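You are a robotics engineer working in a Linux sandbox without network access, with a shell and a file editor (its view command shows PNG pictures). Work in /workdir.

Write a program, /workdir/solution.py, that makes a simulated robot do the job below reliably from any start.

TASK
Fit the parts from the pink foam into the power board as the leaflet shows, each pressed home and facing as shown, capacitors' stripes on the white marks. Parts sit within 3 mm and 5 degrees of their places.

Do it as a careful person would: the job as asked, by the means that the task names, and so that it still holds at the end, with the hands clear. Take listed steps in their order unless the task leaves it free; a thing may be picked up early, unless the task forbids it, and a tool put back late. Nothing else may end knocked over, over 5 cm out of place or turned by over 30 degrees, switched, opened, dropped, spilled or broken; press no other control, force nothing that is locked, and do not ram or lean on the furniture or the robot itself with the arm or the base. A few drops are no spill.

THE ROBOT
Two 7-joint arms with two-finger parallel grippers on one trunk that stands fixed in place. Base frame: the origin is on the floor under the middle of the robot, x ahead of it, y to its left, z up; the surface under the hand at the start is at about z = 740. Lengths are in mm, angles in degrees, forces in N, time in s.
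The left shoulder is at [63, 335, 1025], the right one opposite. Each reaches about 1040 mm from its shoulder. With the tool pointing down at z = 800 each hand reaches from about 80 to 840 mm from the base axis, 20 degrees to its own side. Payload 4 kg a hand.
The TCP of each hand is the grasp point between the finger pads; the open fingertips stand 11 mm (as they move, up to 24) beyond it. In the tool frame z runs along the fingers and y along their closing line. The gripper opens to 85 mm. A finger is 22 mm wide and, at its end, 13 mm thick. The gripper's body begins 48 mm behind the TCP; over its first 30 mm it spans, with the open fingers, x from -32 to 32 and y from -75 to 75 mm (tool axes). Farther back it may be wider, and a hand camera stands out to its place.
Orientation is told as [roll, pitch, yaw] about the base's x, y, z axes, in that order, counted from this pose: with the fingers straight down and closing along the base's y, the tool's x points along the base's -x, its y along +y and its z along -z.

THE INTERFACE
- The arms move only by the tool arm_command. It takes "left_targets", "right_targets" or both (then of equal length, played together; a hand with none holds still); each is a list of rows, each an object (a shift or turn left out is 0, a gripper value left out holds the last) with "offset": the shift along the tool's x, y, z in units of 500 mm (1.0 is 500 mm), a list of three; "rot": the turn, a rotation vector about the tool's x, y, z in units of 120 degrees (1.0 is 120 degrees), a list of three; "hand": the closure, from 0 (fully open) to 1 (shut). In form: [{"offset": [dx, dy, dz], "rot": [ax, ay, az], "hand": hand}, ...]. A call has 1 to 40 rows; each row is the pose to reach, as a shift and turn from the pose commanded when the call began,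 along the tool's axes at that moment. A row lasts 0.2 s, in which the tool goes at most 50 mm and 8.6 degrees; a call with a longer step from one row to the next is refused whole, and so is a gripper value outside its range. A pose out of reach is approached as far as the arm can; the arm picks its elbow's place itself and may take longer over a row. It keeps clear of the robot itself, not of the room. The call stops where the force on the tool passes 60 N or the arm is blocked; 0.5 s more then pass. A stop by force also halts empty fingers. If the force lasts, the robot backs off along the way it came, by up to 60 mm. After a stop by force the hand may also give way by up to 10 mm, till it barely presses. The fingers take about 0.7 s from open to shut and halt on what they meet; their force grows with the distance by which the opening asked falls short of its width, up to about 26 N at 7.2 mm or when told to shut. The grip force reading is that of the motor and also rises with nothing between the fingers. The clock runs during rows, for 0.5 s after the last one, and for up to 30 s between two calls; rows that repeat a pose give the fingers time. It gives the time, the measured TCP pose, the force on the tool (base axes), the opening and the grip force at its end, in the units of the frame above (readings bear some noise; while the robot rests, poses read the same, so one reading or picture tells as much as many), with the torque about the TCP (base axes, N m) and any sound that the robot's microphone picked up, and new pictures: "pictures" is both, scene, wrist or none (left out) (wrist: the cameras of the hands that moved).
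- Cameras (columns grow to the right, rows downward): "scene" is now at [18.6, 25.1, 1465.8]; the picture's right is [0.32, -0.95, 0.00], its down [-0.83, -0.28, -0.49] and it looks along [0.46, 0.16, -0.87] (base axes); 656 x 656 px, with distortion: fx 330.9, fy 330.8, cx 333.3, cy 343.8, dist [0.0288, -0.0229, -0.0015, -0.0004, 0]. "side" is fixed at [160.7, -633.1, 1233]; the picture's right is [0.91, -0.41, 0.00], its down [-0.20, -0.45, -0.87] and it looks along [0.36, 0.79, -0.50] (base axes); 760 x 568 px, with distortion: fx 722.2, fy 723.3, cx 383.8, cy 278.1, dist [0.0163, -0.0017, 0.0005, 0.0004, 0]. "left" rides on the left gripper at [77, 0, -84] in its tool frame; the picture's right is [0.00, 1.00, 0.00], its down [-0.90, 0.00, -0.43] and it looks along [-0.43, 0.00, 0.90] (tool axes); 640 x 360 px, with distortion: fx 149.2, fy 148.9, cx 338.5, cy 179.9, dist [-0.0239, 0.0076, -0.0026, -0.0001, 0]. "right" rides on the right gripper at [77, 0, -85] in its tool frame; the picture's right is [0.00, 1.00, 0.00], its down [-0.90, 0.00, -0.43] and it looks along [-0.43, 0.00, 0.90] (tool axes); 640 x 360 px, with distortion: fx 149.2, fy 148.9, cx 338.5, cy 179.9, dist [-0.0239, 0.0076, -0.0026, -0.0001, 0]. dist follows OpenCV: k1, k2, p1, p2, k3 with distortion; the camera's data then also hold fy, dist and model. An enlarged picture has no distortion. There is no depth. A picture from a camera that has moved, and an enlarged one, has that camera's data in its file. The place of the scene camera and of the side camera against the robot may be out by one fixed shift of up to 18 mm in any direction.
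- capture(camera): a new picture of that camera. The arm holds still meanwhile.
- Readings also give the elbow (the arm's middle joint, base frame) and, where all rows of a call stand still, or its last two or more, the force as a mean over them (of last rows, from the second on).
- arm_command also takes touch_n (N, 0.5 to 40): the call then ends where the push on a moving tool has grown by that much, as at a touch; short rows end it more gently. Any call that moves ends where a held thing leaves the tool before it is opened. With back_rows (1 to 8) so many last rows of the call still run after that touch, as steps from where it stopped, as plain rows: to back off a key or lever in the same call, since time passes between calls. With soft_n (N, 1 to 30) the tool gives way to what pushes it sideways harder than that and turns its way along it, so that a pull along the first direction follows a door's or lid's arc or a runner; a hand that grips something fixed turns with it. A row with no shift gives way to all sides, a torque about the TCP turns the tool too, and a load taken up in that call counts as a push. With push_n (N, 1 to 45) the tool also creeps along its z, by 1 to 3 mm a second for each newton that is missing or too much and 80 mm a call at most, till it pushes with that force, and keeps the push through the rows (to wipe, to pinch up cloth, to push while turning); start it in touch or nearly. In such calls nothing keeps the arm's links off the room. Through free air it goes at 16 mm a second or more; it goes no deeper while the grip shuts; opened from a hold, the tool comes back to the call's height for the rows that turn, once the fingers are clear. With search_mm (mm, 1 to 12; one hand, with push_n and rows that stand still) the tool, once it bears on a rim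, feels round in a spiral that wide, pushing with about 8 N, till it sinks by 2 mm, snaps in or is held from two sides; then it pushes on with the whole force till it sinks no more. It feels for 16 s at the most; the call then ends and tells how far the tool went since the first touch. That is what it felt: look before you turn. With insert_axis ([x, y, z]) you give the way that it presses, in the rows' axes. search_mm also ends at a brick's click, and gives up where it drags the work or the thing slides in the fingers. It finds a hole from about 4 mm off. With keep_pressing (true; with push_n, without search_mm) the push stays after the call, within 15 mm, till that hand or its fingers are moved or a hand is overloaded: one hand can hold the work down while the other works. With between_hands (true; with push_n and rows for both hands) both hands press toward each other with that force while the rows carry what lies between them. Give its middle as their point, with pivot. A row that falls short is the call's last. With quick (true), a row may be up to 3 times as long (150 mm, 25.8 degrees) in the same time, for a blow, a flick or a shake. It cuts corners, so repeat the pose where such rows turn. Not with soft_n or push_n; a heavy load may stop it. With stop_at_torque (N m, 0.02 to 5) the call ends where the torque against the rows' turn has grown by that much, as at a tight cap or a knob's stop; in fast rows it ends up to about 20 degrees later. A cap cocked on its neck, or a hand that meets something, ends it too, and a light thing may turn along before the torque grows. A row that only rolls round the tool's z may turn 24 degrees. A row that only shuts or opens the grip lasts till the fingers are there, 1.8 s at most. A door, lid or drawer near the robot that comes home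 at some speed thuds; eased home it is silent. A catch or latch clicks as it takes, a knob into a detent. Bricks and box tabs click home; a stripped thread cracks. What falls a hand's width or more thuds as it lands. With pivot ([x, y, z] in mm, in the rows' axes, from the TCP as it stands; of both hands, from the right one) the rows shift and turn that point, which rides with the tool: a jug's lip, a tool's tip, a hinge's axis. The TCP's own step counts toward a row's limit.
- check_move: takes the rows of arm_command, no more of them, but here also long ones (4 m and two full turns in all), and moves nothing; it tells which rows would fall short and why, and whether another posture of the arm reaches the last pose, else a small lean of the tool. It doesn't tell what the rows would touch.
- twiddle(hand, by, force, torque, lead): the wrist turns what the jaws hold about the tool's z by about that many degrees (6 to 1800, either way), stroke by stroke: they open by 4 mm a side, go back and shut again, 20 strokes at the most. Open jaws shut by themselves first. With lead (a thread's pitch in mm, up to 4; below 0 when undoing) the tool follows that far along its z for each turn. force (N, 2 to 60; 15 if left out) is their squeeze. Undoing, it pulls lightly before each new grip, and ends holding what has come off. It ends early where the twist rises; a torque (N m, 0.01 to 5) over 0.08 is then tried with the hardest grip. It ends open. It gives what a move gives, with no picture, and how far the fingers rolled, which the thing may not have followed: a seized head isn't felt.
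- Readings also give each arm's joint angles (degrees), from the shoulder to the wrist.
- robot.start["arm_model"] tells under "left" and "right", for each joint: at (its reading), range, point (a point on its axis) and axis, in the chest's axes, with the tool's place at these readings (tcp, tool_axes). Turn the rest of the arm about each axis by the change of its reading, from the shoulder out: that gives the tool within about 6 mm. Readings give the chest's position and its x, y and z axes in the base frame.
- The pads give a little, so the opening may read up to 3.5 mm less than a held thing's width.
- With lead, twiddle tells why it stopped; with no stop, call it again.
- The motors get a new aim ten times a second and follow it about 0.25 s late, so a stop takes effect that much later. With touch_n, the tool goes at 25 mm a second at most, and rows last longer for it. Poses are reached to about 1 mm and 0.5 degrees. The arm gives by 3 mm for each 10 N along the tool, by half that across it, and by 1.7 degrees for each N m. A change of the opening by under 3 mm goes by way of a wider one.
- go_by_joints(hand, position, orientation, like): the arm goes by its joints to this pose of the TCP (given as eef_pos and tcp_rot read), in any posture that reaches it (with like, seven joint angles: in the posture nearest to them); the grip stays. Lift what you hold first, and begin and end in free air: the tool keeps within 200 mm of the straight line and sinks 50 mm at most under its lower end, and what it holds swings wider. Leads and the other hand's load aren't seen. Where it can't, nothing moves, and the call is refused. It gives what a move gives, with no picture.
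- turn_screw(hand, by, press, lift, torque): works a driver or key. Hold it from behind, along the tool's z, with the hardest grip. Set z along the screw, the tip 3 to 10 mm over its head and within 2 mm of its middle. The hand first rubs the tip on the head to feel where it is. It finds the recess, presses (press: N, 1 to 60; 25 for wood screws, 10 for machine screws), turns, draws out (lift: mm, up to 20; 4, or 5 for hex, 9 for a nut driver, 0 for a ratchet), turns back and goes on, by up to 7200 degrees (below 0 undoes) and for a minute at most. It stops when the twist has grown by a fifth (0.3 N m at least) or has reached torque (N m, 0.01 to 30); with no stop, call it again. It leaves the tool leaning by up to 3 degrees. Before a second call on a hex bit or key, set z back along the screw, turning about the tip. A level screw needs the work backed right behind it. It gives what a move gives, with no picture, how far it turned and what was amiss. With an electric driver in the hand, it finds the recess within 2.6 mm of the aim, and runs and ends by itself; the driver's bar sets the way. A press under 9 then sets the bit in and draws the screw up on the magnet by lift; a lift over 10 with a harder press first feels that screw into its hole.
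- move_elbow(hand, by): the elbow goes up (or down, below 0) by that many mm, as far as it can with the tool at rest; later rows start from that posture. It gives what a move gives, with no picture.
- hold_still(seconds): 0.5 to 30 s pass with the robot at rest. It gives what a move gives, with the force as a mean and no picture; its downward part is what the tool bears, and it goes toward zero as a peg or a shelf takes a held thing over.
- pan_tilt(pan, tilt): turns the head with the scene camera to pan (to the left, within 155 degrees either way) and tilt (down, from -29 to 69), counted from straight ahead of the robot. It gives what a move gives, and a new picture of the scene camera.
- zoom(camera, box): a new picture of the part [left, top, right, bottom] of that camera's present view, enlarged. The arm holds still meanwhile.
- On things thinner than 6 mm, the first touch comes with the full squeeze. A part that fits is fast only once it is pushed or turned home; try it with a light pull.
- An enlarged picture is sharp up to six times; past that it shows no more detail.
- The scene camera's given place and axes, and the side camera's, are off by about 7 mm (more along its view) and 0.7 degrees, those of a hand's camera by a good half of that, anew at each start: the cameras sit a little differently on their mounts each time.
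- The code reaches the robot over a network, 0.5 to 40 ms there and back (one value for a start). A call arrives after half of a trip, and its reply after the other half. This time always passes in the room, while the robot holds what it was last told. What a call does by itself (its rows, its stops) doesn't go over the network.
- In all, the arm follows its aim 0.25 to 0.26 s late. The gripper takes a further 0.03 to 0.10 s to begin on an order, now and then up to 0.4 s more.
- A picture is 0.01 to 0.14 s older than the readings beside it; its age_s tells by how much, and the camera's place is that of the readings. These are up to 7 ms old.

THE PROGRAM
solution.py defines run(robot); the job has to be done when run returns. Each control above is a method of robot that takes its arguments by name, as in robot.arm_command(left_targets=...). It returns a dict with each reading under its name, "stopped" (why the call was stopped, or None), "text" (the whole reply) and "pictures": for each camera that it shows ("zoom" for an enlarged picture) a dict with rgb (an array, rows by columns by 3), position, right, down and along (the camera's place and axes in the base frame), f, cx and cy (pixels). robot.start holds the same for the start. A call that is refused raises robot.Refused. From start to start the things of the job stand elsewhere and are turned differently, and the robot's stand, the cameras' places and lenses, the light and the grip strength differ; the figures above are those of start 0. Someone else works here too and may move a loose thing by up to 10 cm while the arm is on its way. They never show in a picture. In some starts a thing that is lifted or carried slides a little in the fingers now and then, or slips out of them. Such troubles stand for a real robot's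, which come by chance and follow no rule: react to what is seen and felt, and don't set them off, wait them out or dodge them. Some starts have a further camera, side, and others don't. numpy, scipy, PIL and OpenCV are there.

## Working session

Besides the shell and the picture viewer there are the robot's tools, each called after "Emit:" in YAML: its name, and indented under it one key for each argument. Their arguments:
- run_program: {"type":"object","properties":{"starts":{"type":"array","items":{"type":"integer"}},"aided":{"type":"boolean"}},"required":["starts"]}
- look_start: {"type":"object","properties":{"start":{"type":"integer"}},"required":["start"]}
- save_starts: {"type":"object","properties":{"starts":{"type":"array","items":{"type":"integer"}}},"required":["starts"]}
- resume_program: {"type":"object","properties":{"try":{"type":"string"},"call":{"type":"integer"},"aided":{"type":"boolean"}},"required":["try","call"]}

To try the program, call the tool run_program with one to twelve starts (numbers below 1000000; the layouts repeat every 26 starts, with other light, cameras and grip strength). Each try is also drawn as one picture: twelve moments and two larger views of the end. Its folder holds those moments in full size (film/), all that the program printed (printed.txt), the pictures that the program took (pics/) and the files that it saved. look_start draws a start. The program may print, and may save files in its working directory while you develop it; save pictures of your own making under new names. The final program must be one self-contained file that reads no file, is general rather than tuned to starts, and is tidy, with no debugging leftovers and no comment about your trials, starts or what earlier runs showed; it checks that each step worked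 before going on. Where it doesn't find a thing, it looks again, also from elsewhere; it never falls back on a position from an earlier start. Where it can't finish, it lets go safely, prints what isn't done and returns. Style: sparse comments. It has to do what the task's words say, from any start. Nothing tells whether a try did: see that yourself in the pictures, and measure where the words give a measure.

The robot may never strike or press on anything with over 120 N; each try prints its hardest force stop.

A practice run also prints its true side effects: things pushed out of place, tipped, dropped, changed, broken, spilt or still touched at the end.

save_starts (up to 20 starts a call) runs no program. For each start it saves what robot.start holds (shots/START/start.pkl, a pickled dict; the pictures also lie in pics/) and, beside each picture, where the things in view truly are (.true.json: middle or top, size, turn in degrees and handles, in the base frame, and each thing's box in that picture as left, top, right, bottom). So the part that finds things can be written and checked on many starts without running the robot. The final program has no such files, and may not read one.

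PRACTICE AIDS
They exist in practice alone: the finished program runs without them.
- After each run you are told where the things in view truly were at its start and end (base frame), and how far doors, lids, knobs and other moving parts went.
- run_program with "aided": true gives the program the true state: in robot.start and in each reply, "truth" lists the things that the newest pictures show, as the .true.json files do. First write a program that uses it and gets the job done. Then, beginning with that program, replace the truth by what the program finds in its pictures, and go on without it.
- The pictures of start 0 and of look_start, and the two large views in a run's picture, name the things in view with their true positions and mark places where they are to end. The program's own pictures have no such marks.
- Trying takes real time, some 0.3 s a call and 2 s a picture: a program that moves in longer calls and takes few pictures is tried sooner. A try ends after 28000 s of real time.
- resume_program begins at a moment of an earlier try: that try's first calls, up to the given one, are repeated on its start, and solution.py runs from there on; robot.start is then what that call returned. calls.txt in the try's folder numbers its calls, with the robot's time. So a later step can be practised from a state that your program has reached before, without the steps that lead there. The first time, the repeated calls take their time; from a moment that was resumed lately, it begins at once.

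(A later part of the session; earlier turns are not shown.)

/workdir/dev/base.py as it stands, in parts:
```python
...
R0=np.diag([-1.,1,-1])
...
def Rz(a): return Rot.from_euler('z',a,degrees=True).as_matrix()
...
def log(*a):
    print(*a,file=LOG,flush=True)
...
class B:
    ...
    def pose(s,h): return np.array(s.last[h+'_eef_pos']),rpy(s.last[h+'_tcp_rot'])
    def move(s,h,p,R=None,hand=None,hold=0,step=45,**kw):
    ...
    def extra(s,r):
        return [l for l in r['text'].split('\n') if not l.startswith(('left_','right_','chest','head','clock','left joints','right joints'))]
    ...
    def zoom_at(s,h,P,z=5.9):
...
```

View /workdir/pics/a.png

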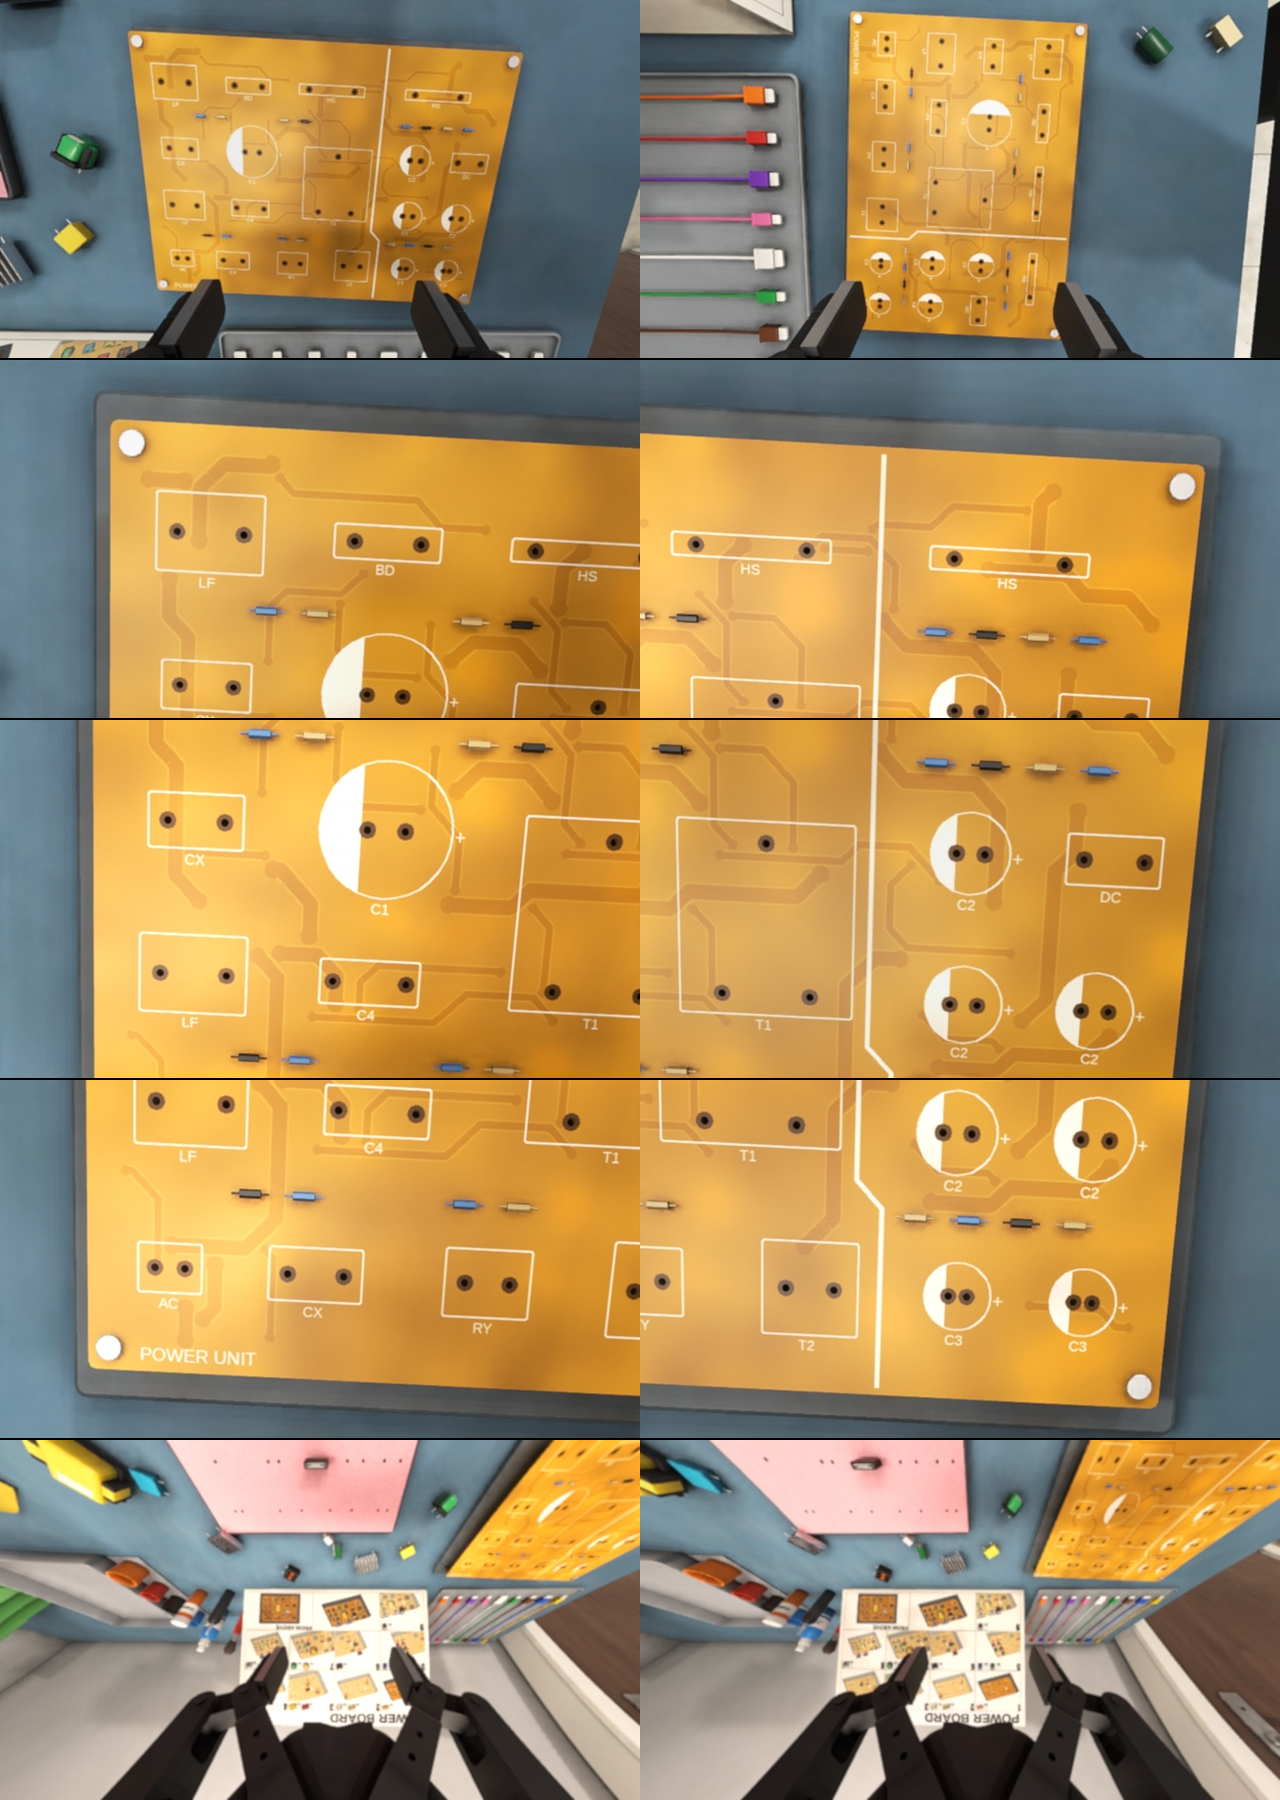

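```bash
cd /workdir; cat > dev/off.py <<'E'
import pickle, glob, cv2, numpy as np, sys
sys.path.insert(0,'/workdir/dev')
np.set_printoptions(precision=2,suppress=True,linewidth=160)
def recs(d):
    out=[]
    with open(f'/workdir/runs/{d}/recs.pkl','rb') as f:
        while True:
            try: out.append(pickle.load(f))
            except EOFError: break
    return out
def pics(d,tag=None,off=0):
    out=[]
    for r in recs(d):
        if tag and r['tag']!=tag: continue
        for c,p in r['pics'].items():
            p=dict(p); p['rgb']=cv2.imread(f"/workdir/runs/{d}/pics/{r['n']+off:03d}_{c}.png")[...,::-1].copy(); p['rec']=r; p['cam']=r['kw'].get('camera',c)
            out.append(p)
    return out
def mont(name,ims,cols,rgb=True):
    h=max(i.shape[0] for i in ims); w=max(i.shape[1] for i in ims); rows=-(-len(ims)//cols)
    M=np.zeros((rows*h,cols*w,3),np.uint8)
    for k,i in enumerate(ims):
        if i.ndim==2: i=np.dstack([i]*3)
        M[k//cols*h:k//cols*h+i.shape[0],k%cols*w:k%cols*w+i.shape[1]]=i
    cv2.imwrite(f'/workdir/pics/{name}.png',M[...,::-1] if rgb else M)
E
cat > dev/ba.py <<'E'
from off import *
from base import *
from scipy.optimize import least_squares
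from scipy import ndimage as ndi
P=pics('006_start1','board')
def axes(p): return np.array([p['right'],p['down'],p['along']])
obs=[]
for i,p in enumerate(P):
    M=axes(p); c=p['position']
    tp,tR=p['rec']['pose']['left']
    print(i,np.round(tR.T@(c-tp),2),np.round(Rot.from_matrix(M@tR@CAM_R.T).as_rotvec(degrees=True),2))
    g=p['rgb'][...,0].astype(np.float32)
    s=p['f']/200
    bg=cv2.medianBlur(p['rgb'][...,0].copy(),int(9*s)|1).astype(np.float32)
    m=(g<0.8*bg)&(bg>140)
    L,n=ndi.label(m)
    for k in range(1,n+1):
        ys,xs=np.nonzero(L==k)
        a=len(xs)/s/s
        if not 6<a<22 : continue
        ev=np.linalg.eigvalsh(np.cov(xs,ys))
        if ev[1]>2.0*ev[0]: continue
        mm=ndi.binary_dilation(L==k,iterations=1); ys,xs=np.nonzero(mm)
        w=np.clip(1-g[ys,xs]/bg[ys,xs]-0.1,0,1)
        u,v=(xs*w).sum()/w.sum(),(ys*w).sum()/w.sum()
        d=M.T@np.array([(u-p['cx'])/p['f'],(v-p['cy'])/p['f'],1]); X=c+d*(768-c[2])/d[2]
        b=Rz(-87)@(X-[507,209,768])
        if abs(b[0])<120 and abs(b[1])<85: obs.append((i,u,v,b[0],b[1]))
obs=np.array(obs)
# cluster with per-view shift
ref=obs[obs[:,0]==0][:,3:5]; print(len(ref))
H=list(ref); idx=[]
for i in range(len(P)):
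    o=obs[obs[:,0]==i]; Ha=np.array(H)
    D=(o[:,None,3:5]-Ha[None]).reshape(-1,2); D=D[np.linalg.norm(D,axis=1)<12]
    sc=[(np.linalg.norm(D-d,axis=1)<1.5).sum() for d in D]; sh=D[np.argmax(sc)]
    for q in o:
        d=np.linalg.norm(np.array(H)-(q[3:5]-sh),axis=1)
        if d.min()>2.4: H.append(q[3:5]-sh); idx.append(len(H)-1)
        else: idx.append(d.argmin())
idx=np.array(idx); cnt=np.bincount(idx); keep=cnt[idx]>=4; obs=obs[keep]; u,idx=np.unique(idx[keep],return_inverse=True); H=np.array(H)[u]; print(len(H))
def res(x,ret=False):
    dp,dw,z,off=x[:3],x[3:6],x[6],x[7:10]; Hh=x[10:].reshape(-1,2)
    X=(Rz(87)@np.c_[Hh,np.zeros(len(Hh))].T).T+[507,209,z]
    out=[]
    for i,p in enumerate(P):
        M=axes(p); c=p['position']+M.T@dp; M=Rot.from_rotvec(dw,degrees=True).as_matrix()@M
        k=obs[:,0]==i; q=(X[idx[k]]-c)@M.T
        e=np.c_[p['cx']+off[0]+p['f']*(1+off[2]/100)*q[:,0]/q[:,2],p['cy']+off[1]+p['f']*(1+off[2]/100)*q[:,1]/q[:,2]]-obs[k,1:3]
        out.append(e*q[:,2:3]/p['f'])
    if ret: return out
    return np.r_[np.vstack(out).ravel(),off*0.01]
r=least_squares(res,np.r_[np.zeros(6),768,0,0,0,H.ravel()],loss='soft_l1',f_scale=0.2)
print(r.x[:10])
for e in res(r.x,True): print(len(e),e.mean(0),e.std(0))
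H=r.x[10:].reshape(-1,2); pickle.dump(r.x,open('/tmp/ba.pkl','wb'))
o=np.lexsort((H[:,0],np.round(H[:,1]/12)))
print(H[o])
E
cd dev; python3 ba.py
```

```text
[ WARN:0@1.024] global loadsave.cpp:275 findDecoder imread_('/workdir/runs/006_start1/pics/007_zoom.png'): can't open/read file: check file path/integrity
Traceback (most recent call last):
  File "/workdir/dev/ba.py", line 5, in <module>
    P=pics('006_start1','board')
  File "/workdir/dev/off.py", line 16, in pics
    p=dict(p); p['rgb']=cv2.imread(f"/workdir/runs/{d}/pics/{r['n']+off:03d}_{c}.png")[...,::-1].copy(); p['rec']=r; p['cam']=r['kw'].get('camera',c)
                        ~~~~~~~~~~~~~~~~~~~~~~~~~~~~~~~~~~~~~~~~~~~~~~~~~~~~~~~~~~~~~~^^^^^^^^^^
TypeError: 'NoneType' object is not subscriptable
```

```bash
cd /workdir/runs/006_start1; ls -la pics | head -50; head -12 calls.txt
```

```text
total 6944
drwxr-xr-x 2 agent agent   4096 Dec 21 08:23 .
drwxr-xr-x 4 agent agent   4096 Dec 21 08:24 ..
-rw-r--r-- 1 agent agent    273 Jan  1  1970 000_left.json
-rw-r--r-- 1 agent agent 313865 Jan  1  1970 000_left.png
-rw-r--r-- 1 agent agent    275 Jan  1  1970 000_right.json
-rw-r--r-- 1 agent agent 315794 Jan  1  1970 000_right.png
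-rw-r--r-- 1 agent agent    272 Jan  1  1970 000_scene.json
-rw-r--r-- 1 agent agent 550197 Jan  1  1970 000_scene.png
-rw-r--r-- 1 agent agent    274 Jan  1  1970 000_side.json
-rw-r--r-- 1 agent agent 622109 Jan  1  1970 000_side.png
-rw-r--r-- 1 agent agent    190 Jan  1  1970 003_zoom.json
-rw-r--r-- 1 agent agent 283367 Jan  1  1970 003_zoom.png
-rw-r--r-- 1 agent agent    194 Jan  1  1970 005_zoom.json
-rw-r--r-- 1 agent agent 297538 Jan  1  1970 005_zoom.png
-rw-r--r-- 1 agent agent    193 Jan  1  1970 008_zoom.json
-rw-r--r-- 1 agent agent 313201 Jan  1  1970 008_zoom.png
-rw-r--r-- 1 agent agent    193 Jan  1  1970 010_zoom.json
-rw-r--r-- 1 agent agent 280915 Jan  1  1970 010_zoom.png
-rw-r--r-- 1 agent agent    197 Jan  1  1970 012_zoom.json
-rw-r--r-- 1 agent agent 325709 Jan  1  1970 012_zoom.png
-rw-r--r-- 1 agent agent    195 Jan  1  1970 015_zoom.json
-rw-r--r-- 1 agent agent 283735 Jan  1  1970 015_zoom.png
-rw-r--r-- 1 agent agent    195 Jan  1  1970 017_zoom.json
-rw-r--r-- 1 agent agent 294303 Jan  1  1970 017_zoom.png
-rw-r--r-- 1 agent agent    184 Jan  1  1970 020_zoom.json
-rw-r--r-- 1 agent agent 275362 Jan  1  1970 020_zoom.png
-rw-r--r-- 1 agent agent    194 Jan  1  1970 022_zoom.json
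-rw-r--r-- 1 agent agent 251220 Jan  1  1970 022_zoom.png
-rw-r--r-- 1 agent agent    194 Jan  1  1970 024_zoom.json
-rw-r--r-- 1 agent agent 253327 Jan  1  1970 024_zoom.png
-rw-r--r-- 1 agent agent    191 Jan  1  1970 026_zoom.json
-rw-r--r-- 1 agent agent 260851 Jan  1  1970 026_zoom.png
-rw-r--r-- 1 agent agent    193 Jan  1  1970 029_zoom.json
-rw-r--r-- 1 agent agent 260805 Jan  1  1970 029_zoom.png
-rw-r--r-- 1 agent agent    193 Jan  1  1970 031_zoom.json
-rw-r--r-- 1 agent agent 254595 Jan  1  1970 031_zoom.png
-rw-r--r-- 1 agent agent    194 Jan  1  1970 033_zoom.json
-rw-r--r-- 1 agent agent 262775 Jan  1  1970 033_zoom.png
-rw-r--r-- 1 agent agent    274 Jan  1  1970 037_right.json
-rw-r--r-- 1 agent agent 312714 Jan  1  1970 037_right.png
-rw-r--r-- 1 agent agent    271 Jan  1  1970 039_right.json
-rw-r--r-- 1 agent agent 319562 Jan  1  1970 039_right.png
-rw-r--r-- 1 agent agent    271 Jan  1  1970 041_right.json
-rw-r--r-- 1 agent agent 315845 Jan  1  1970 041_right.png
-rw-r--r-- 1 agent agent    271 Jan  1  1970 044_right.json
-rw-r--r-- 1 agent agent 315085 Jan  1  1970 044_right.png
1 1.2 s arm_command
2 2.8 s arm_command
3 2.8 s zoom
4 4.1 s arm_command
5 4.1 s zoom
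6 6.3 s arm_command
7 6.3 s zoom
8 8.4 s arm_command
9 8.4 s zoom
10 10.8 s arm_command
11 10.8 s zoom
12 12.9 s arm_command
```

```bash
cd /workdir; python3 - <<'E'
s=open('dev/off.py').read()
a=s.index('def pics'); b=s.index('def mont')
s=s[:a]+'''def pics(d,tag=None,load=True):
    out=[]; R=recs(d); files={}
    for c in ('zoom','left','right','scene'):
        n=sum(c in r['pics'] for r in R)
        fs=sorted(glob.glob(f'/workdir/runs/{d}/pics/*_{c}.png'),key=lambda f:int(f.split('/')[-1].split('_')[0]))
        files[c]=fs[len(fs)-n:]
    for r in R:
        for c,p in r['pics'].items():
            if c not in files: continue
            f=files[c].pop(0)
            if tag and r['tag']!=tag: continue
            p=dict(p); p['file']=f; p['rec']=r; p['cam']=r['kw'].get('camera',c)
            if load: p['rgb']=cv2.imread(f)[...,::-1].copy()
            out.append(p)
    return out
'''+s[b:]
open('dev/off.py','w').write(s)
E
cd dev; python3 ba.py
```

```text
0 [ 76.39  -0.2  -84.82] [ 0.05 -0.01  0.01]
1 [ 76.75   0.   -84.83] [-0.04  0.02 -0.02]
2 [ 76.58  -0.06 -84.78] [-0.1   0.08 -0.01]
3 [ 77.34   0.15 -84.81] [-0.11  0.12  0.05]
4 [ 77.07   0.01 -84.83] [-0.2   0.06  0.01]
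5 [ 77.24   0.25 -84.67] [-0.16 -0.08 -0.01]
6 [ 77.12  -0.35 -84.84] [-0.17  0.09  0.06]
7 [ 76.8    0.11 -85.18] [-0.05  0.02 -0.01]
8 [ 76.8   -0.02 -84.73] [0.04 0.06 0.01]
9 [ 76.66  -0.22 -84.97] [-0.    0.07  0.02]
10 [ 76.43  -0.34 -84.82] [ 0.01  0.01 -0.02]
11 [ 77.12  -0.44 -85.05] [0.06 0.05 0.  ]
12 [ 76.56  -0.24 -84.89] [ 0.02  0.01 -0.02]
13 [ 77.04   0.16 -84.76] [ 0.04  0.05 -0.02]
34
35
[  1.31  -2.77  -6.87  -0.07   0.19   0.32 770.38   0.14  -0.28   0.86]
34 [ 0.09 -0.18] [0.02 0.04]
27 [0.01 0.  ] [0.08 0.07]
31 [-0.14 -0.1 ] [0.03 0.04]
35 [-0.08  0.01] [0.06 0.13]
29 [-0.03  0.04] [0.04 0.08]
35 [ 0.04 -0.  ] [0.06 0.06]
24 [0.21 0.11] [0.06 0.07]
35 [-0.03  0.12] [0.05 0.06]
10 [-0.08  0.05] [0.04 0.01]
7 [-0.01  0.14] [0.03 0.04]
10 [0.26 0.05] [0.06 0.05]
11 [-0.    0.07] [0.05 0.02]
12 [ 0.   -0.08] [0.04 0.03]
9 [-0.08 -0.09] [0.03 0.03]
[[-107.06  -63.22]
 [ -99.06  -63.17]
 [ -71.56  -63.  ]
 [ -56.58  -62.9 ]
 [ -24.13  -62.69]
 [ -12.14  -62.63]
 [  21.3   -62.41]
 [  34.32  -62.31]
 [-107.31  -21.24]
 [ -89.31  -21.14]
 [ -60.34  -20.94]
 [ -40.37  -20.85]
 [  -0.45  -20.6 ]
 [  23.56  -20.46]
 [  61.8   -20.21]
 [  69.28  -20.15]
 [  97.76  -19.99]
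 [ 105.22  -19.94]
 [-106.05   18.72]
 [ -91.01   18.81]
 [ -53.57   19.04]
 [ -43.59   19.09]
 [  11.32   19.46]
 [  61.55   19.76]
 [  69.06   19.81]
 [  95.2    19.98]
 [ 111.24   20.05]
 [-107.73   60.62]
 [ -89.73   60.74]
 [ -59.77   60.91]
 [ -41.85   61.01]
 [ -10.87   61.22]
 [  19.07   61.37]
 [  59.02   61.65]
 [  88.98   61.82]]
```

```bash
cd /workdir; cat > solution.py <<'E'
import sys; sys.path.insert(0,'/workdir/dev')
from base import *
def run(robot):
    b=B(robot); h='left'
    b.move('right',[400,-420,1000])
    R=Rz(90)@R0
    P=np.array([443,-145,781.])
    b.move(h,P+[0,0,100],R,hand=0.65)
    b.move(h,P+[0,0,30],R,hold=3); b.zoom_at(h,P-[0,0,15])
    b.move(h,P,R,step=10,hold=3); b.zoom_at(h,P-[0,0,15])
    b.move(h,P,R,hand=1.0,hold=3); b.zoom_at(h,P-[0,0,15])
    for k in (2,4,8): b.move(h,P+[0,0,k],R,hold=2)
    b.move(h,P+[0,0,30],R,hold=2); b.zoom_at(h,P+[0,0,10])
    b.zoom_at('side',P+[0,0,10])
    for d in ([20,0,0],[3,0,0],[0,3,0],[0,0,0]):
        Q=P+d
        b.move(h,Q+[0,0,12],R,hold=1)
        b.move(h,Q-[0,0,4],R,step=2,touch_n=3)
        b.zoom_at('side',Q-[0,0,20])
        b.move(h,Q+[0,0,12],R)
    Rb=Rz(87.37); O=np.array([507,209,0])+Rz(87)@[-0.5,-0.55,0]
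    S=O+Rb@[-50,62,0]+[0,0,781+16]
    R=Rb@R0
    b.move(h,P+[0,0,80],R)
    b.move(h,S+[0,0,40],R)
    b.move(h,S+[0,0,10],R,hold=2); b.zoom_at(h,S-[0,0,22]); b.zoom_at('side',S-[0,0,22])
    for d in ([0,6],[0,3],[0,2],[0,1.5],[0,1],[0,-2],[0,-1.5],[0,-1],[3,0],[2,0],[1,0],[-2,0],[-1,0],[0,0]):
        Q=S+Rb@[d[0],d[1],0]
        b.move(h,Q+[0,0,9],R,hold=2)
        b.move(h,Q-[0,0,3],R,step=1.5,touch_n=3)
        log('   offset',d,'at',np.round(Rb.T@(b.pose(h)[0]-S),2))
        b.move(h,Q+[0,0,9],R)
    b.move(h,S-[0,0,3],R,step=1.5,touch_n=3)
    b.zoom_at(h,S-[0,0,22]); b.zoom_at('side',S-[0,0,22])
E
```

```text
(no output)
```

Emit:
run_program:
  starts: [1]
  aided: true

```text
start 1: the program ran to its end; ended at 90 s after 80 calls; force stops 0; side effects: none; picture: runs/007_start1/film.png
truly, at the start (base frame, mm): bare power board middle [507.0, 209.0, 755.0], turned 87.0 degrees; mains connector middle [531.0, -140.0, 747.0], turned -141.0 degrees; output connector middle [288.0, 83.0, 745.0], turned 129.0 degrees; mains capacitor middle [553.0, -2.0, 745.0], turned 128.0 degrees; mains capacitor middle [278.0, -294.0, 745.0], turned 75.0 degrees; film capacitor middle [358.0, -359.0, 744.0], turned 148.0 degrees; relay middle [464.0, -358.0, 747.0], turned 160.0 degrees; rectifier middle [443.0, -145.0, 760.0], turned -90.0 degrees; electrolytic capacitor middle [264.0, -256.0, 747.0], turned 136.0 degrees; electrolytic capacitor middle [281.0, -77.0, 746.0], turned 62.0 degrees; electrolytic capacitor middle [557.0, -122.0, 748.0], turned 92.0 degrees; electrolytic capacitor middle [290.0, -202.0, 748.0], turned -89.0 degrees; electrolytic capacitor middle [347.0, 90.0, 748.0], turned 46.0 degrees; line choke middle [600.0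, -218.0, 749.0], turned -38.0 degrees; line choke middle [272.0, -174.0, 749.0], turned 154.0 degrees; standby transformer middle [487.0, 23.0, 751.0], turned 56.0 degrees
truly, at the end (base frame, mm): bare power board middle [507.0, 209.0, 755.0], turned 87.0 degrees; mains connector middle [531.0, -140.0, 747.0], turned -141.0 degrees; output connector middle [288.0, 83.0, 745.0], turned 129.0 degrees; mains capacitor middle [553.0, -2.0, 745.0], turned 128.0 degrees; mains capacitor middle [278.0, -294.0, 745.0], turned 75.0 degrees; film capacitor middle [358.0, -359.0, 744.0], turned 148.0 degrees; relay middle [464.0, -358.0, 747.0], turned 160.0 degrees; rectifier middle [458.0, 54.0, 743.0], turned -128.0 degrees; electrolytic capacitor middle [264.0, -256.0, 747.0], turned 136.0 degrees; electrolytic capacitor middle [281.0, -77.0, 746.0], turned 62.0 degrees; electrolytic capacitor middle [557.0, -122.0, 748.0], turned 92.0 degrees; electrolytic capacitor middle [290.0, -202.0, 748.0], turned -89.0 degrees; electrolytic capacitor middle [347.0, 90.0, 748.0], turned 46.0 degrees; line choke middle [600.0, -218.0, 749.0], turned -38.0 degrees; line choke middle [272.0, -174.0, 749.0], turned 154.0 degrees; standby transformer middle [487.0, 22.0, 751.0], turned 58.0 degrees
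```

```bash
cd /workdir/runs/007_start1; cat log.txt | cut -c1-260 | awk '/offset/{print prev; print} {prev=$0} NR<26{print}'; cd ../../dev; python3 -c "
from off import *
P=pics('007_start1'); mont('a',[cv2.resize(p['rgb'],None,fx=.66,fy=.66,interpolation=cv2.INTER_AREA)[:300,:430] if p['cam']=='left' else p['rgb'][134:434,165:595] for p in P],4)"
```

```text
1 move right 3 [ 400. -420. 1000.] err [0.6 0.5 0. ] [ 0.1 -0.1  0. ] F [0.4, -1.2, -0.1] T [0.02, 0.0, -0.03] w 84.9 0.1 None 1.4 []
2 move left 12 [ 443. -145.  881.] err [-1.6 -0.3  0.3] [0.3 0.2 0.1] F [-0.2, 0.7, -0.2] T [-0.01, -0.01, -0.03] w 29.8 0.1 None 4.3 []
3 move left 2 [ 443. -145.  811.] err [-1.9 -0.9  0.3] [0.1 0.1 0. ] F [-0.5, 0.1, -0.2] T [-0.01, -0.02, 0.0] w 30.4 0.1 None 5.8 []
5 move left 3 [ 443. -145.  781.] err [-0.9 -0.3 -0.7] [0.1 0.1 0. ] F [0.3, 0.1, 0.2] T [0.0, 0.05, 0.05] w 30.1 0.0 None 7.6 []
7 move left 1 [ 443. -145.  781.] err [-0.9 -0.4 -0.7] [0.1 0.1 0. ] F [0.9, 0.6, 0.3] T [0.01, -0.02, 0.01] w 5.9 20.7 None 9.3 []
9 move left 1 [ 443. -145.  783.] err [-1.  -0.6 -0.6] [0.1 0.1 0. ] F [0.4, 0.1, -0.1] T [0.02, 0.02, -0.02] w 5.9 20.1 None 10.5 []
10 move left 1 [ 443. -145.  785.] err [-0.9 -0.5 -0.6] [0.1 0.1 0. ] F [0.0, 0.0, -0.8] T [0.01, -0.02, -0.03] w 5.9 20.7 None 11.6 []
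11 move left 1 [ 443. -145.  789.] err [-1.1 -0.2 -0.6] [0.1 0.1 0. ] F [0.0, 0.1, 0.2] T [0.01, 0.0, 0.0] w 5.9 20.3 None 12.7 []
12 move left 1 [ 443. -145.  811.] err [-0.6  0.4  0. ] [0.1 0.1 0. ] F [0.2, -0.3, -0.2] T [-0.01, 0.02, -0.01] w 5.9 20.8 None 13.8 []
15 move left 1 [ 463. -145.  793.] err [-0.3  0.8 -0.5] [0.1 0.1 0. ] F [0.2, 1.1, -0.1] T [0.03, 0.0, -0.01] w 5.9 20.2 None 14.8 []
16 move left 8 [ 463. -145.  777.] err [ 0.1 -0.7  9.3] [0.1 0.1 0. ] F [-0.2, 0.2, -1.0] T [0.02, -0.01, 0.02] w 5.9 20.7 stopped in row 6 (left hand): the force on the tool changed by as much as was asked; the commanded pose now lies on the row's line, as fa
18 move left 1 [ 463. -145.  793.] err [-0.3 -0.2 -0.8] [0.1 0.1 0. ] F [0.6, 0.7, 0.0] T [-0.03, 0.01, -0.01] w 5.9 20.6 None 17.4 []
19 move left 1 [ 446. -145.  793.] err [ 0.5 -0.7 -1.3] [ 0.1 -0.2 -0. ] F [1.3, -0.1, -0.5] T [-0.01, 0.01, -0.03] w 5.9 20.6 None 18.3 []
20 move left 8 [ 446. -145.  777.] err [ 0.9 -0.1  9.3] [ 0.1 -0.2 -0. ] F [-0.3, 0.1, 0.6] T [0.03, 0.02, 0.01] w 5.9 20.7 stopped in row 5 (left hand): the force on the tool changed by as much as was asked; the commanded pose now lies on the row's line, as f
22 move left 1 [ 446. -145.  793.] err [0.7 0.9 0.8] [-0.4 -0.1  0. ] F [0.1, 0.4, -0.8] T [-0.03, 0.0, -0.04] w 5.9 20.9 None 20.7 []
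23 move left 1 [ 443. -142.  793.] err [-0.4  1.1  0.3] [-0.3 -0.1  0.1] F [-1.1, -0.9, -0.8] T [-0.03, -0.04, 0.02] w 5.9 20.9 None 21.6 []
24 move left 8 [ 443. -142.  777.] err [-1.4  1.1  9.4] [-0.4 -0.1  0. ] F [0.2, -0.1, 0.2] T [-0.01, -0.02, -0.01] w 5.9 20.7 stopped in row 6 (left hand): the force on the tool changed by as much as was asked; the commanded pose now lies on the row's line, a
26 move left 1 [ 443. -142.  793.] err [ 0.8 -0.2  0.1] [0.2 0.4 0. ] F [-1.3, -0.5, -0.3] T [-0.05, 0.01, 0.0] w 5.9 20.5 None 24.1 []
27 move left 1 [ 443. -145.  793.] err [ 0.8 -0.2 -0.5] [0.2 0.4 0. ] F [-0.4, 0.3, -0.9] T [0.0, -0.03, -0.03] w 5.9 20.8 None 25.1 []
28 move left 8 [ 443. -145.  777.] err [ 0.4 -1.   3.4] [0.2 0.3 0. ] F [0.2, 0.2, 0.7] T [0.01, 0.01, 0.01] w 5.9 20.7 stopped in row 8 (left hand): the force on the tool changed by as much as was asked; the commanded pose now lies on the row's line, as far a
30 move left 1 [ 443. -145.  793.] err [ 0.9 -0.7 -1. ] [ 0.2 -0.1 -0. ] F [-0.4, -0.2, -0.4] T [0.0, 0.03, -0.02] w 5.9 21.1 None 28.1 []
31 move left 2 [ 443. -145.  861.] err [ 0.2 -0.4  0.3] [-0.  -0.3  0.2] F [-0.8, -1.1, -0.3] T [0.02, 0.0, 0.0] w 5.9 20.7 None 29.0 []
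32 move left 7 [443.3 161.4 837. ] err [-0.3  0.9  0.5] [-0.  -0.3  0.2] F [0.2, -1.1, 0.8] T [0.05, -0.02, 0.02] w 0.0 16.5 stopped in row 7 (left hand): the held thing left the tool; the commanded pose is now the measured one 31.5 ['stopped in row 7 (left ha
33 move left 1 [443.3 161.4 807. ] err [-0.3  0.9 30.4] [-0.  -0.3  0.2] F [-0.6, 0.0, -0.1] T [0.0, -0.02, 0.01] w 0.0 17.0 stopped in row 1 (left hand): the held thing left the tool; the commanded pose is now the measured one 32.2 ['stopped in row 1 (left ha
36 move left 1 [437.3 161.6 806. ] err [ 0.1 -0.8 -0.3] [-0.  -0.1  0.2] F [0.1, -0.5, 0.1] T [0.0, -0.02, -0.03] w 0.0 16.3 None 33.4 []
37 move left 8 [437.3 161.6 794. ] err [ 0.2 -0.5 -0.2] [ 0.1 -0.1  0.2] F [-0.2, 0.4, 1.1] T [0.0, 0.02, 0.01] w 0.0 16.5 None 35.5 []
   offset [0, 6] at [-0.54  5.78 -3.2 ]
40 move left 8 [440.3 161.5 794. ] err [ 0.1 -0.3  0.6] [ 0.1 -0.1  0.2] F [-1.3, -0.8, 0.0] T [0.0, -0.01, 0.02] w 0.0 17.1 None 39.5 []
   offset [0, 3] at [-0.3   2.88 -2.4 ]
43 move left 8 [441.3 161.5 794. ] err [-0.3 -0.4  0.1] [ 0.1 -0.   0.2] F [-0.1, -0.5, 1.5] T [-0.01, -0.04, 0.0] w 0.0 16.6 None 43.4 []
   offset [0, 2] at [-0.37  2.28 -2.9 ]
46 move left 8 [441.8 161.4 794. ] err [-0.1  0.9  0.2] [ 0.1 -0.   0.2] F [-0.5, 0.0, -0.3] T [-0.01, 0.01, -0.03] w 0.0 17.1 None 47.4 []
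   offset [0, 1.5] at [ 0.86  1.64 -2.8 ]
49 move left 8 [442.3 161.4 794. ] err [ 0.2 -0.5 -0.1] [-0.  -0.1  0.2] F [0.0, -0.9, 0.4] T [-0.01, 0.01, 0.0] w 0.0 16.7 stopped in row 8 (left hand): the force on the tool changed by as much as was asked; the commanded pose now lies on the row's line, as f
   offset [0, 1] at [-0.51  0.77 -3.1 ]
52 move left 8 [445.3 161.3 794. ] err [0.  1.1 0.6] [-0.  -0.1 -0.3] F [-0.9, -0.1, 0.1] T [0.03, 0.02, 0.02] w 0.0 16.6 None 55.6 []
   offset [0, -2] at [ 1.12 -1.96 -2.4 ]
55 move left 8 [444.8 161.3 794. ] err [ 0.   0.3 -0.2] [ 0.1 -0.  -0.3] F [0.2, -0.1, 1.2] T [0.0, -0.02, 0.04] w 0.0 16.6 None 59.6 []
   offset [0, -1.5] at [ 0.3  -1.49 -3.2 ]
58 move left 8 [444.3 161.3 794. ] err [-0.6  0.2  0.1] [ 0.1 -0.1 -0.3] F [0.5, -0.9, -0.6] T [0.01, -0.01, -0.01] w 0.0 16.9 None 63.6 []
   offset [0, -1] at [ 0.15 -0.4  -2.9 ]
61 move left 8 [443.4 164.4 794. ] err [ 0.2  0.  -0.2] [ 0.1 -0.  -0.3] F [-0.2, 0.1, 0.2] T [0.0, -0.01, 0.0] w 0.0 17.1 None 67.6 []
   offset [3, 0] at [ 3.04 -0.17 -3.2 ]
64 move left 8 [443.4 163.4 794. ] err [-0.7  0.3  0.4] [ 0.1 -0.1 -0.3] F [0.1, -0.9, 1.5] T [0.01, -0.02, 0.0] w 0.0 17.1 None 71.5 []
   offset [2, 0] at [ 2.3  0.7 -2.6]
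67 move left 8 [443.3 162.4 794. ] err [-0.1  0.3  0.5] [ 0.1 -0.  -0.3] F [-0.1, 0.4, 0.3] T [0.03, 0.0, -0.01] w 0.0 17.4 None 75.5 []
   offset [1, 0] at [ 1.32  0.16 -2.5 ]
70 move left 8 [443.2 159.4 794. ] err [-0.2  0.1  0.1] [ 0.1 -0.1 -0.3] F [-1.0, 0.0, -0.1] T [-0.01, -0.03, 0.03] w 0.0 16.6 None 79.5 []
   offset [-2, 0] at [-1.88  0.21 -2.9 ]
73 move left 8 [443.2 160.4 794. ] err [0.4 0.2 0.1] [ 0.1 -0.1 -0.3] F [0.1, -0.5, 0.0] T [-0.01, -0.03, 0.0] w 0.0 16.2 None 83.5 []
   offset [-1, 0] at [-0.75 -0.34 -2.9 ]
76 move left 8 [443.3 161.4 794. ] err [-0.4  0.6  0. ] [ 0.1 -0.  -0.3] F [0.3, -0.4, 0.2] T [0.01, 0.03, 0.01] w 0.0 16.3 None 87.5 []
   offset [0, 0] at [ 0.61  0.42 -3.  ]
```

View /workdir/pics/a.png

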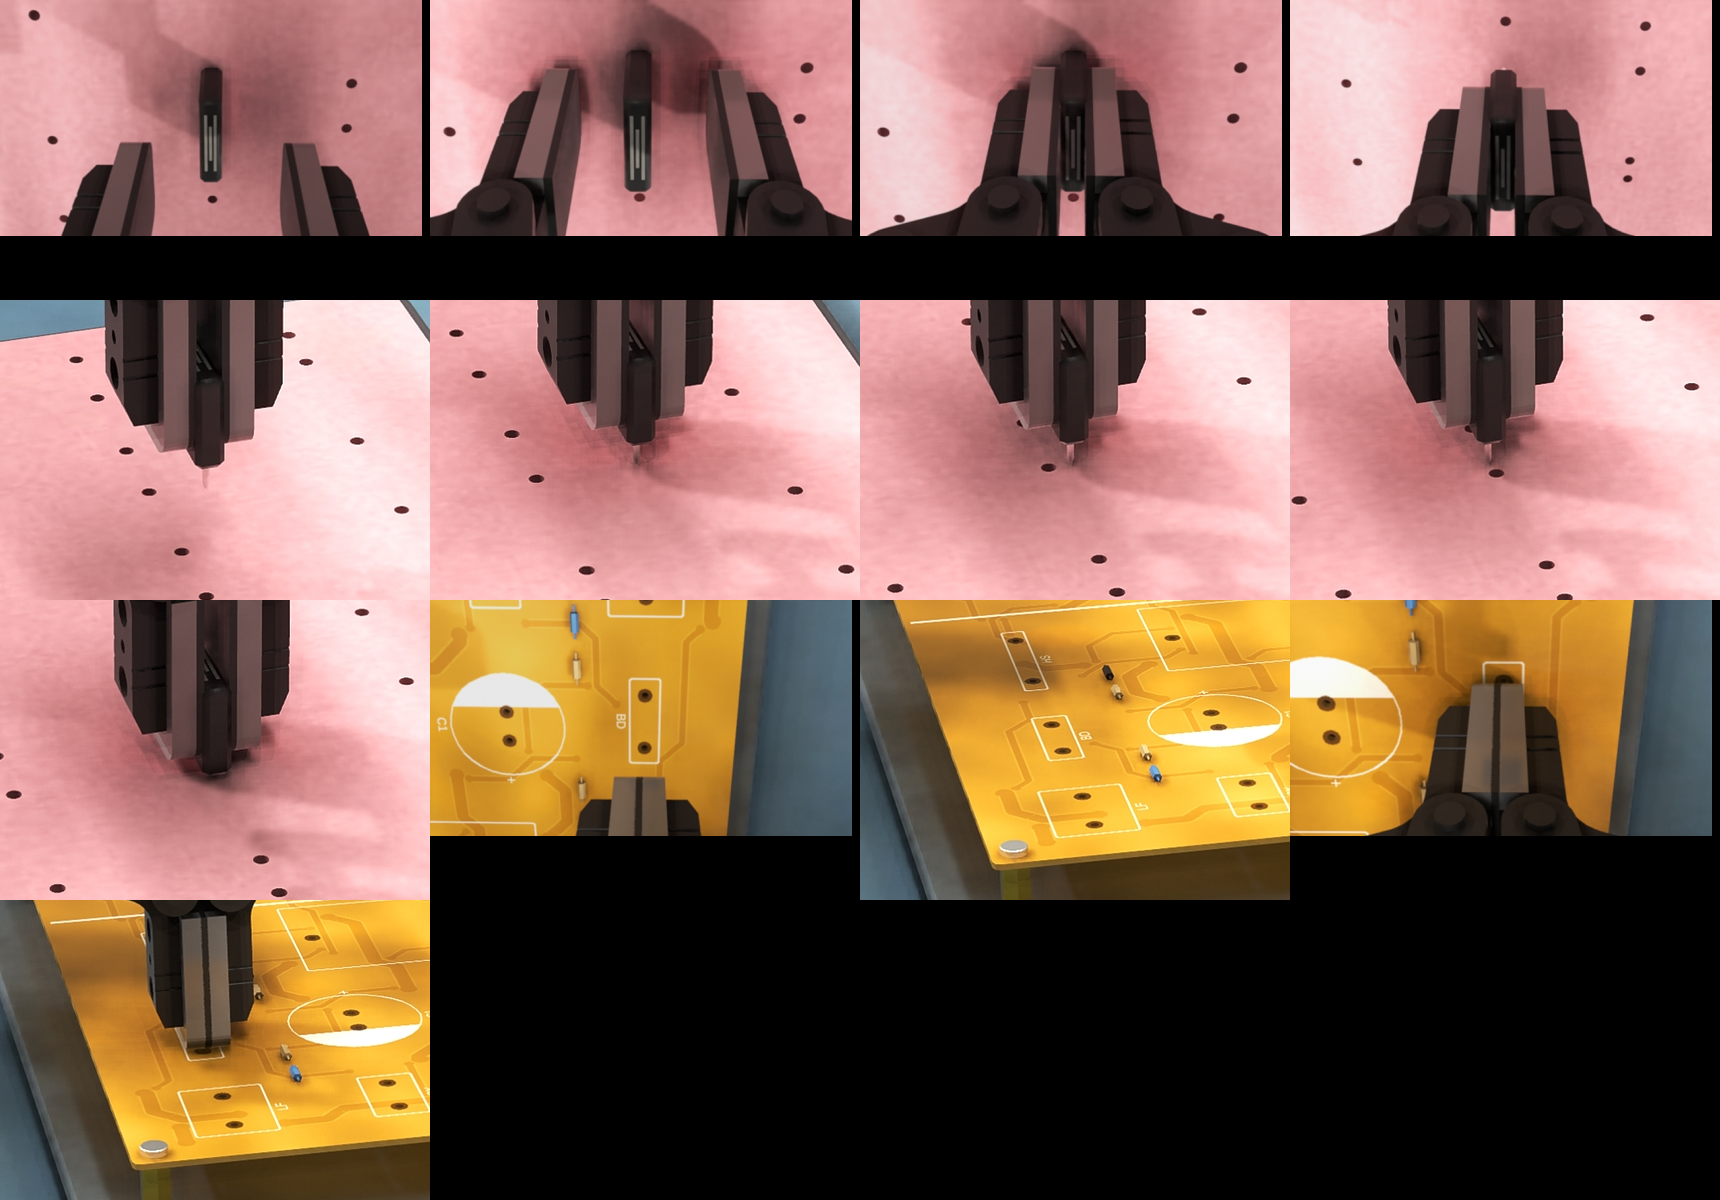

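```bash
cd /workdir; cat >> dev/base.py <<'E'
def fine(b,h,p,R=None,tol=0.25,n=3):
    for k in range(n):
        e=np.array(p)-b.pose(h)[0]
        if np.linalg.norm(e)<tol: break
        b.move(h,b.cmd[h][0]+e,R,hold=1)
    return b.cmd[h][0]-p
E
cat > solution.py <<'E'
import sys; sys.path.insert(0,'/workdir/dev')
from base import *
def run(robot):
    b=B(robot); h='left'
    b.move('right',[400,-420,1000])
    R=Rz(90)@R0
    P=np.array([443,-145,787.])
    b.move(h,P+[0,0,100],R,hand=0.65)
    b.move(h,P+[0,0,30],R)
    b.move(h,P,R,step=10,hold=1); fine(b,h,P)
    b.move(h,b.cmd[h][0],R,hand=1.0,hold=3)
    b.move(h,P+[0,0,30],R,hold=2)
    Rb=Rz(87.37); O=np.array([507,209,0])+Rz(87)@[-0.5,-0.55,0]
    S=O+Rb@[-50,62,0]+[0,0,787+16]
    R=Rb@R0
    b.move(h,P+[0,0,60],R)
    r=b.move(h,S+[0,0,30],R)
    if r['left_width']<2: return
    b.move(h,S+[0,0,10],R,hold=2); b.zoom_at(h,S-[0,0,28])
    for d in ([0,6],[0,3],[0,2],[0,1.5],[0,1],[0,-3],[0,-2],[0,-1.5],[0,-1],[3,0],[2,0],[1.5,0],[1,0],[-3,0],[-2,0],[-1.5,0],[-1,0],[0,0]):
        Q=S+Rb@[d[0],d[1],0]
        b.move(h,Q+[0,0,8],R,hold=1); o=fine(b,h,Q+[0,0,8])
        r=b.move(h,Q+o-[0,0,4],R,step=1.5,touch_n=4)
        log('   offset',d,'at',np.round(Rb.T@(b.pose(h)[0]-S),2),np.round(Rb.T@r['left_ft_force'],1),b.extra(r)[1:])
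        if d!=[0,0]: b.move(h,Q+[0,0,9],R)
    b.zoom_at(h,S-[0,0,28]); b.zoom_at('side',S-[0,0,28])
    p=b.cmd[h][0].copy()
    for k in range(1,12):
        r=b.move(h,p-[0,0,k],R,hold=3)
        log('   push',k,np.round(b.pose(h)[0]-S,1),r.get('left_mean force'),b.extra(r))
    b.zoom_at(h,S-[0,0,28]); b.zoom_at('side',S-[0,0,28])
    for k in range(6,-12,-1):
        r=b.move(h,p-[0,0,k],R,hold=3)
        log('   pull',k,np.round(b.pose(h)[0]-S,1),r.get('left_mean force'),b.extra(r))
    b.zoom_at(h,S-[0,0,28]); b.zoom_at('side',S-[0,0,28])
E
```

```text
(no output)
```

Emit:
run_program:
  starts: [27,53]
  aided: true

```text
start 27: the program ran to its end; ended at 157 s after 155 calls; force stops 0; side effects: pb bridge0 is still touched; picture: runs/008_start27/film.png
truly, at the start (base frame, mm): bare power board middle [507.0, 209.0, 755.0], turned 87.0 degrees; mains connector middle [531.0, -140.0, 747.0], turned -141.0 degrees; output connector middle [288.0, 83.0, 745.0], turned 129.0 degrees; mains capacitor middle [553.0, -2.0, 745.0], turned 128.0 degrees; mains capacitor middle [278.0, -294.0, 745.0], turned 75.0 degrees; film capacitor middle [358.0, -359.0, 744.0], turned 148.0 degrees; relay middle [464.0, -358.0, 747.0], turned 160.0 degrees; rectifier middle [443.0, -145.0, 760.0], turned -90.0 degrees; electrolytic capacitor middle [264.0, -256.0, 747.0], turned 136.0 degrees; electrolytic capacitor middle [281.0, -77.0, 746.0], turned 62.0 degrees; electrolytic capacitor middle [557.0, -122.0, 748.0], turned 92.0 degrees; electrolytic capacitor middle [290.0, -202.0, 748.0], turned -89.0 degrees; electrolytic capacitor middle [347.0, 90.0, 748.0], turned 46.0 degrees; line choke middle [600.0, -218.0, 749.0], turned -38.0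 degrees; line choke middle [272.0, -174.0, 749.0], turned 154.0 degrees; standby transformer middle [487.0, 23.0, 751.0], turned 56.0 degrees
truly, at the end (base frame, mm): bare power board middle [507.0, 209.0, 755.0], turned 87.0 degrees; mains connector middle [531.0, -140.0, 747.0], turned -141.0 degrees; output connector middle [288.0, 83.0, 745.0], turned 129.0 degrees; mains capacitor middle [553.0, -2.0, 745.0], turned 128.0 degrees; mains capacitor middle [278.0, -294.0, 745.0], turned 75.0 degrees; film capacitor middle [358.0, -359.0, 744.0], turned 148.0 degrees; relay middle [464.0, -358.0, 747.0], turned 160.0 degrees; rectifier middle [444.0, 162.0, 792.0], turned -92.0 degrees; electrolytic capacitor middle [264.0, -256.0, 747.0], turned 136.0 degrees; electrolytic capacitor middle [281.0, -77.0, 746.0], turned 62.0 degrees; electrolytic capacitor middle [557.0, -122.0, 748.0], turned 92.0 degrees; electrolytic capacitor middle [290.0, -202.0, 748.0], turned -89.0 degrees; electrolytic capacitor middle [347.0, 90.0, 748.0], turned 46.0 degrees; line choke middle [600.0, -218.0, 749.0], turned -38.0 degrees; line choke middle [272.0, -174.0, 749.0], turned 154.0 degrees; standby transformer middle [487.0, 23.0, 751.0], turned 56.0 degrees

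start 53: the program ran to its end; ended at 160 s after 155 calls; force stops 0; side effects: pb bridge0 is still touched; picture: runs/008_start53/film.png
truly, at the start (base frame, mm): bare power board middle [507.0, 209.0, 755.0], turned 87.0 degrees; mains connector middle [531.0, -140.0, 747.0], turned -141.0 degrees; output connector middle [288.0, 83.0, 745.0], turned 129.0 degrees; mains capacitor middle [553.0, -2.0, 745.0], turned 128.0 degrees; mains capacitor middle [278.0, -294.0, 745.0], turned 75.0 degrees; film capacitor middle [357.0, -359.0, 744.0], turned 147.0 degrees; relay middle [464.0, -358.0, 747.0], turned 160.0 degrees; rectifier middle [443.0, -145.0, 760.0], turned -90.0 degrees; electrolytic capacitor middle [264.0, -256.0, 747.0], turned 136.0 degrees; electrolytic capacitor middle [281.0, -78.0, 746.0], turned 62.0 degrees; electrolytic capacitor middle [557.0, -123.0, 748.0], turned 92.0 degrees; electrolytic capacitor middle [290.0, -202.0, 748.0], turned -89.0 degrees; electrolytic capacitor middle [347.0, 90.0, 748.0], turned 46.0 degrees; line choke middle [600.0, -219.0, 749.0], turned -38.0 degrees; line choke middle [272.0, -174.0, 749.0], turned 154.0 degrees; standby transformer middle [487.0, 22.0, 751.0], turned 56.0 degrees
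truly, at the end (base frame, mm): bare power board middle [507.0, 209.0, 755.0], turned 87.0 degrees; mains connector middle [531.0, -140.0, 747.0], turned -141.0 degrees; output connector middle [288.0, 83.0, 745.0], turned 129.0 degrees; mains capacitor middle [553.0, -2.0, 745.0], turned 128.0 degrees; mains capacitor middle [278.0, -294.0, 745.0], turned 75.0 degrees; film capacitor middle [357.0, -359.0, 744.0], turned 147.0 degrees; relay middle [464.0, -358.0, 747.0], turned 160.0 degrees; rectifier middle [444.0, 161.0, 794.0], turned -92.0 degrees; electrolytic capacitor middle [264.0, -256.0, 747.0], turned 136.0 degrees; electrolytic capacitor middle [281.0, -78.0, 746.0], turned 62.0 degrees; electrolytic capacitor middle [557.0, -123.0, 748.0], turned 92.0 degrees; electrolytic capacitor middle [290.0, -202.0, 748.0], turned -89.0 degrees; electrolytic capacitor middle [347.0, 90.0, 748.0], turned 46.0 degrees; line choke middle [600.0, -219.0, 749.0], turned -38.0 degrees; line choke middle [272.0, -174.0, 749.0], turned 154.0 degrees; standby transformer middle [487.0, 22.0, 751.0], turned 56.0 degrees
```

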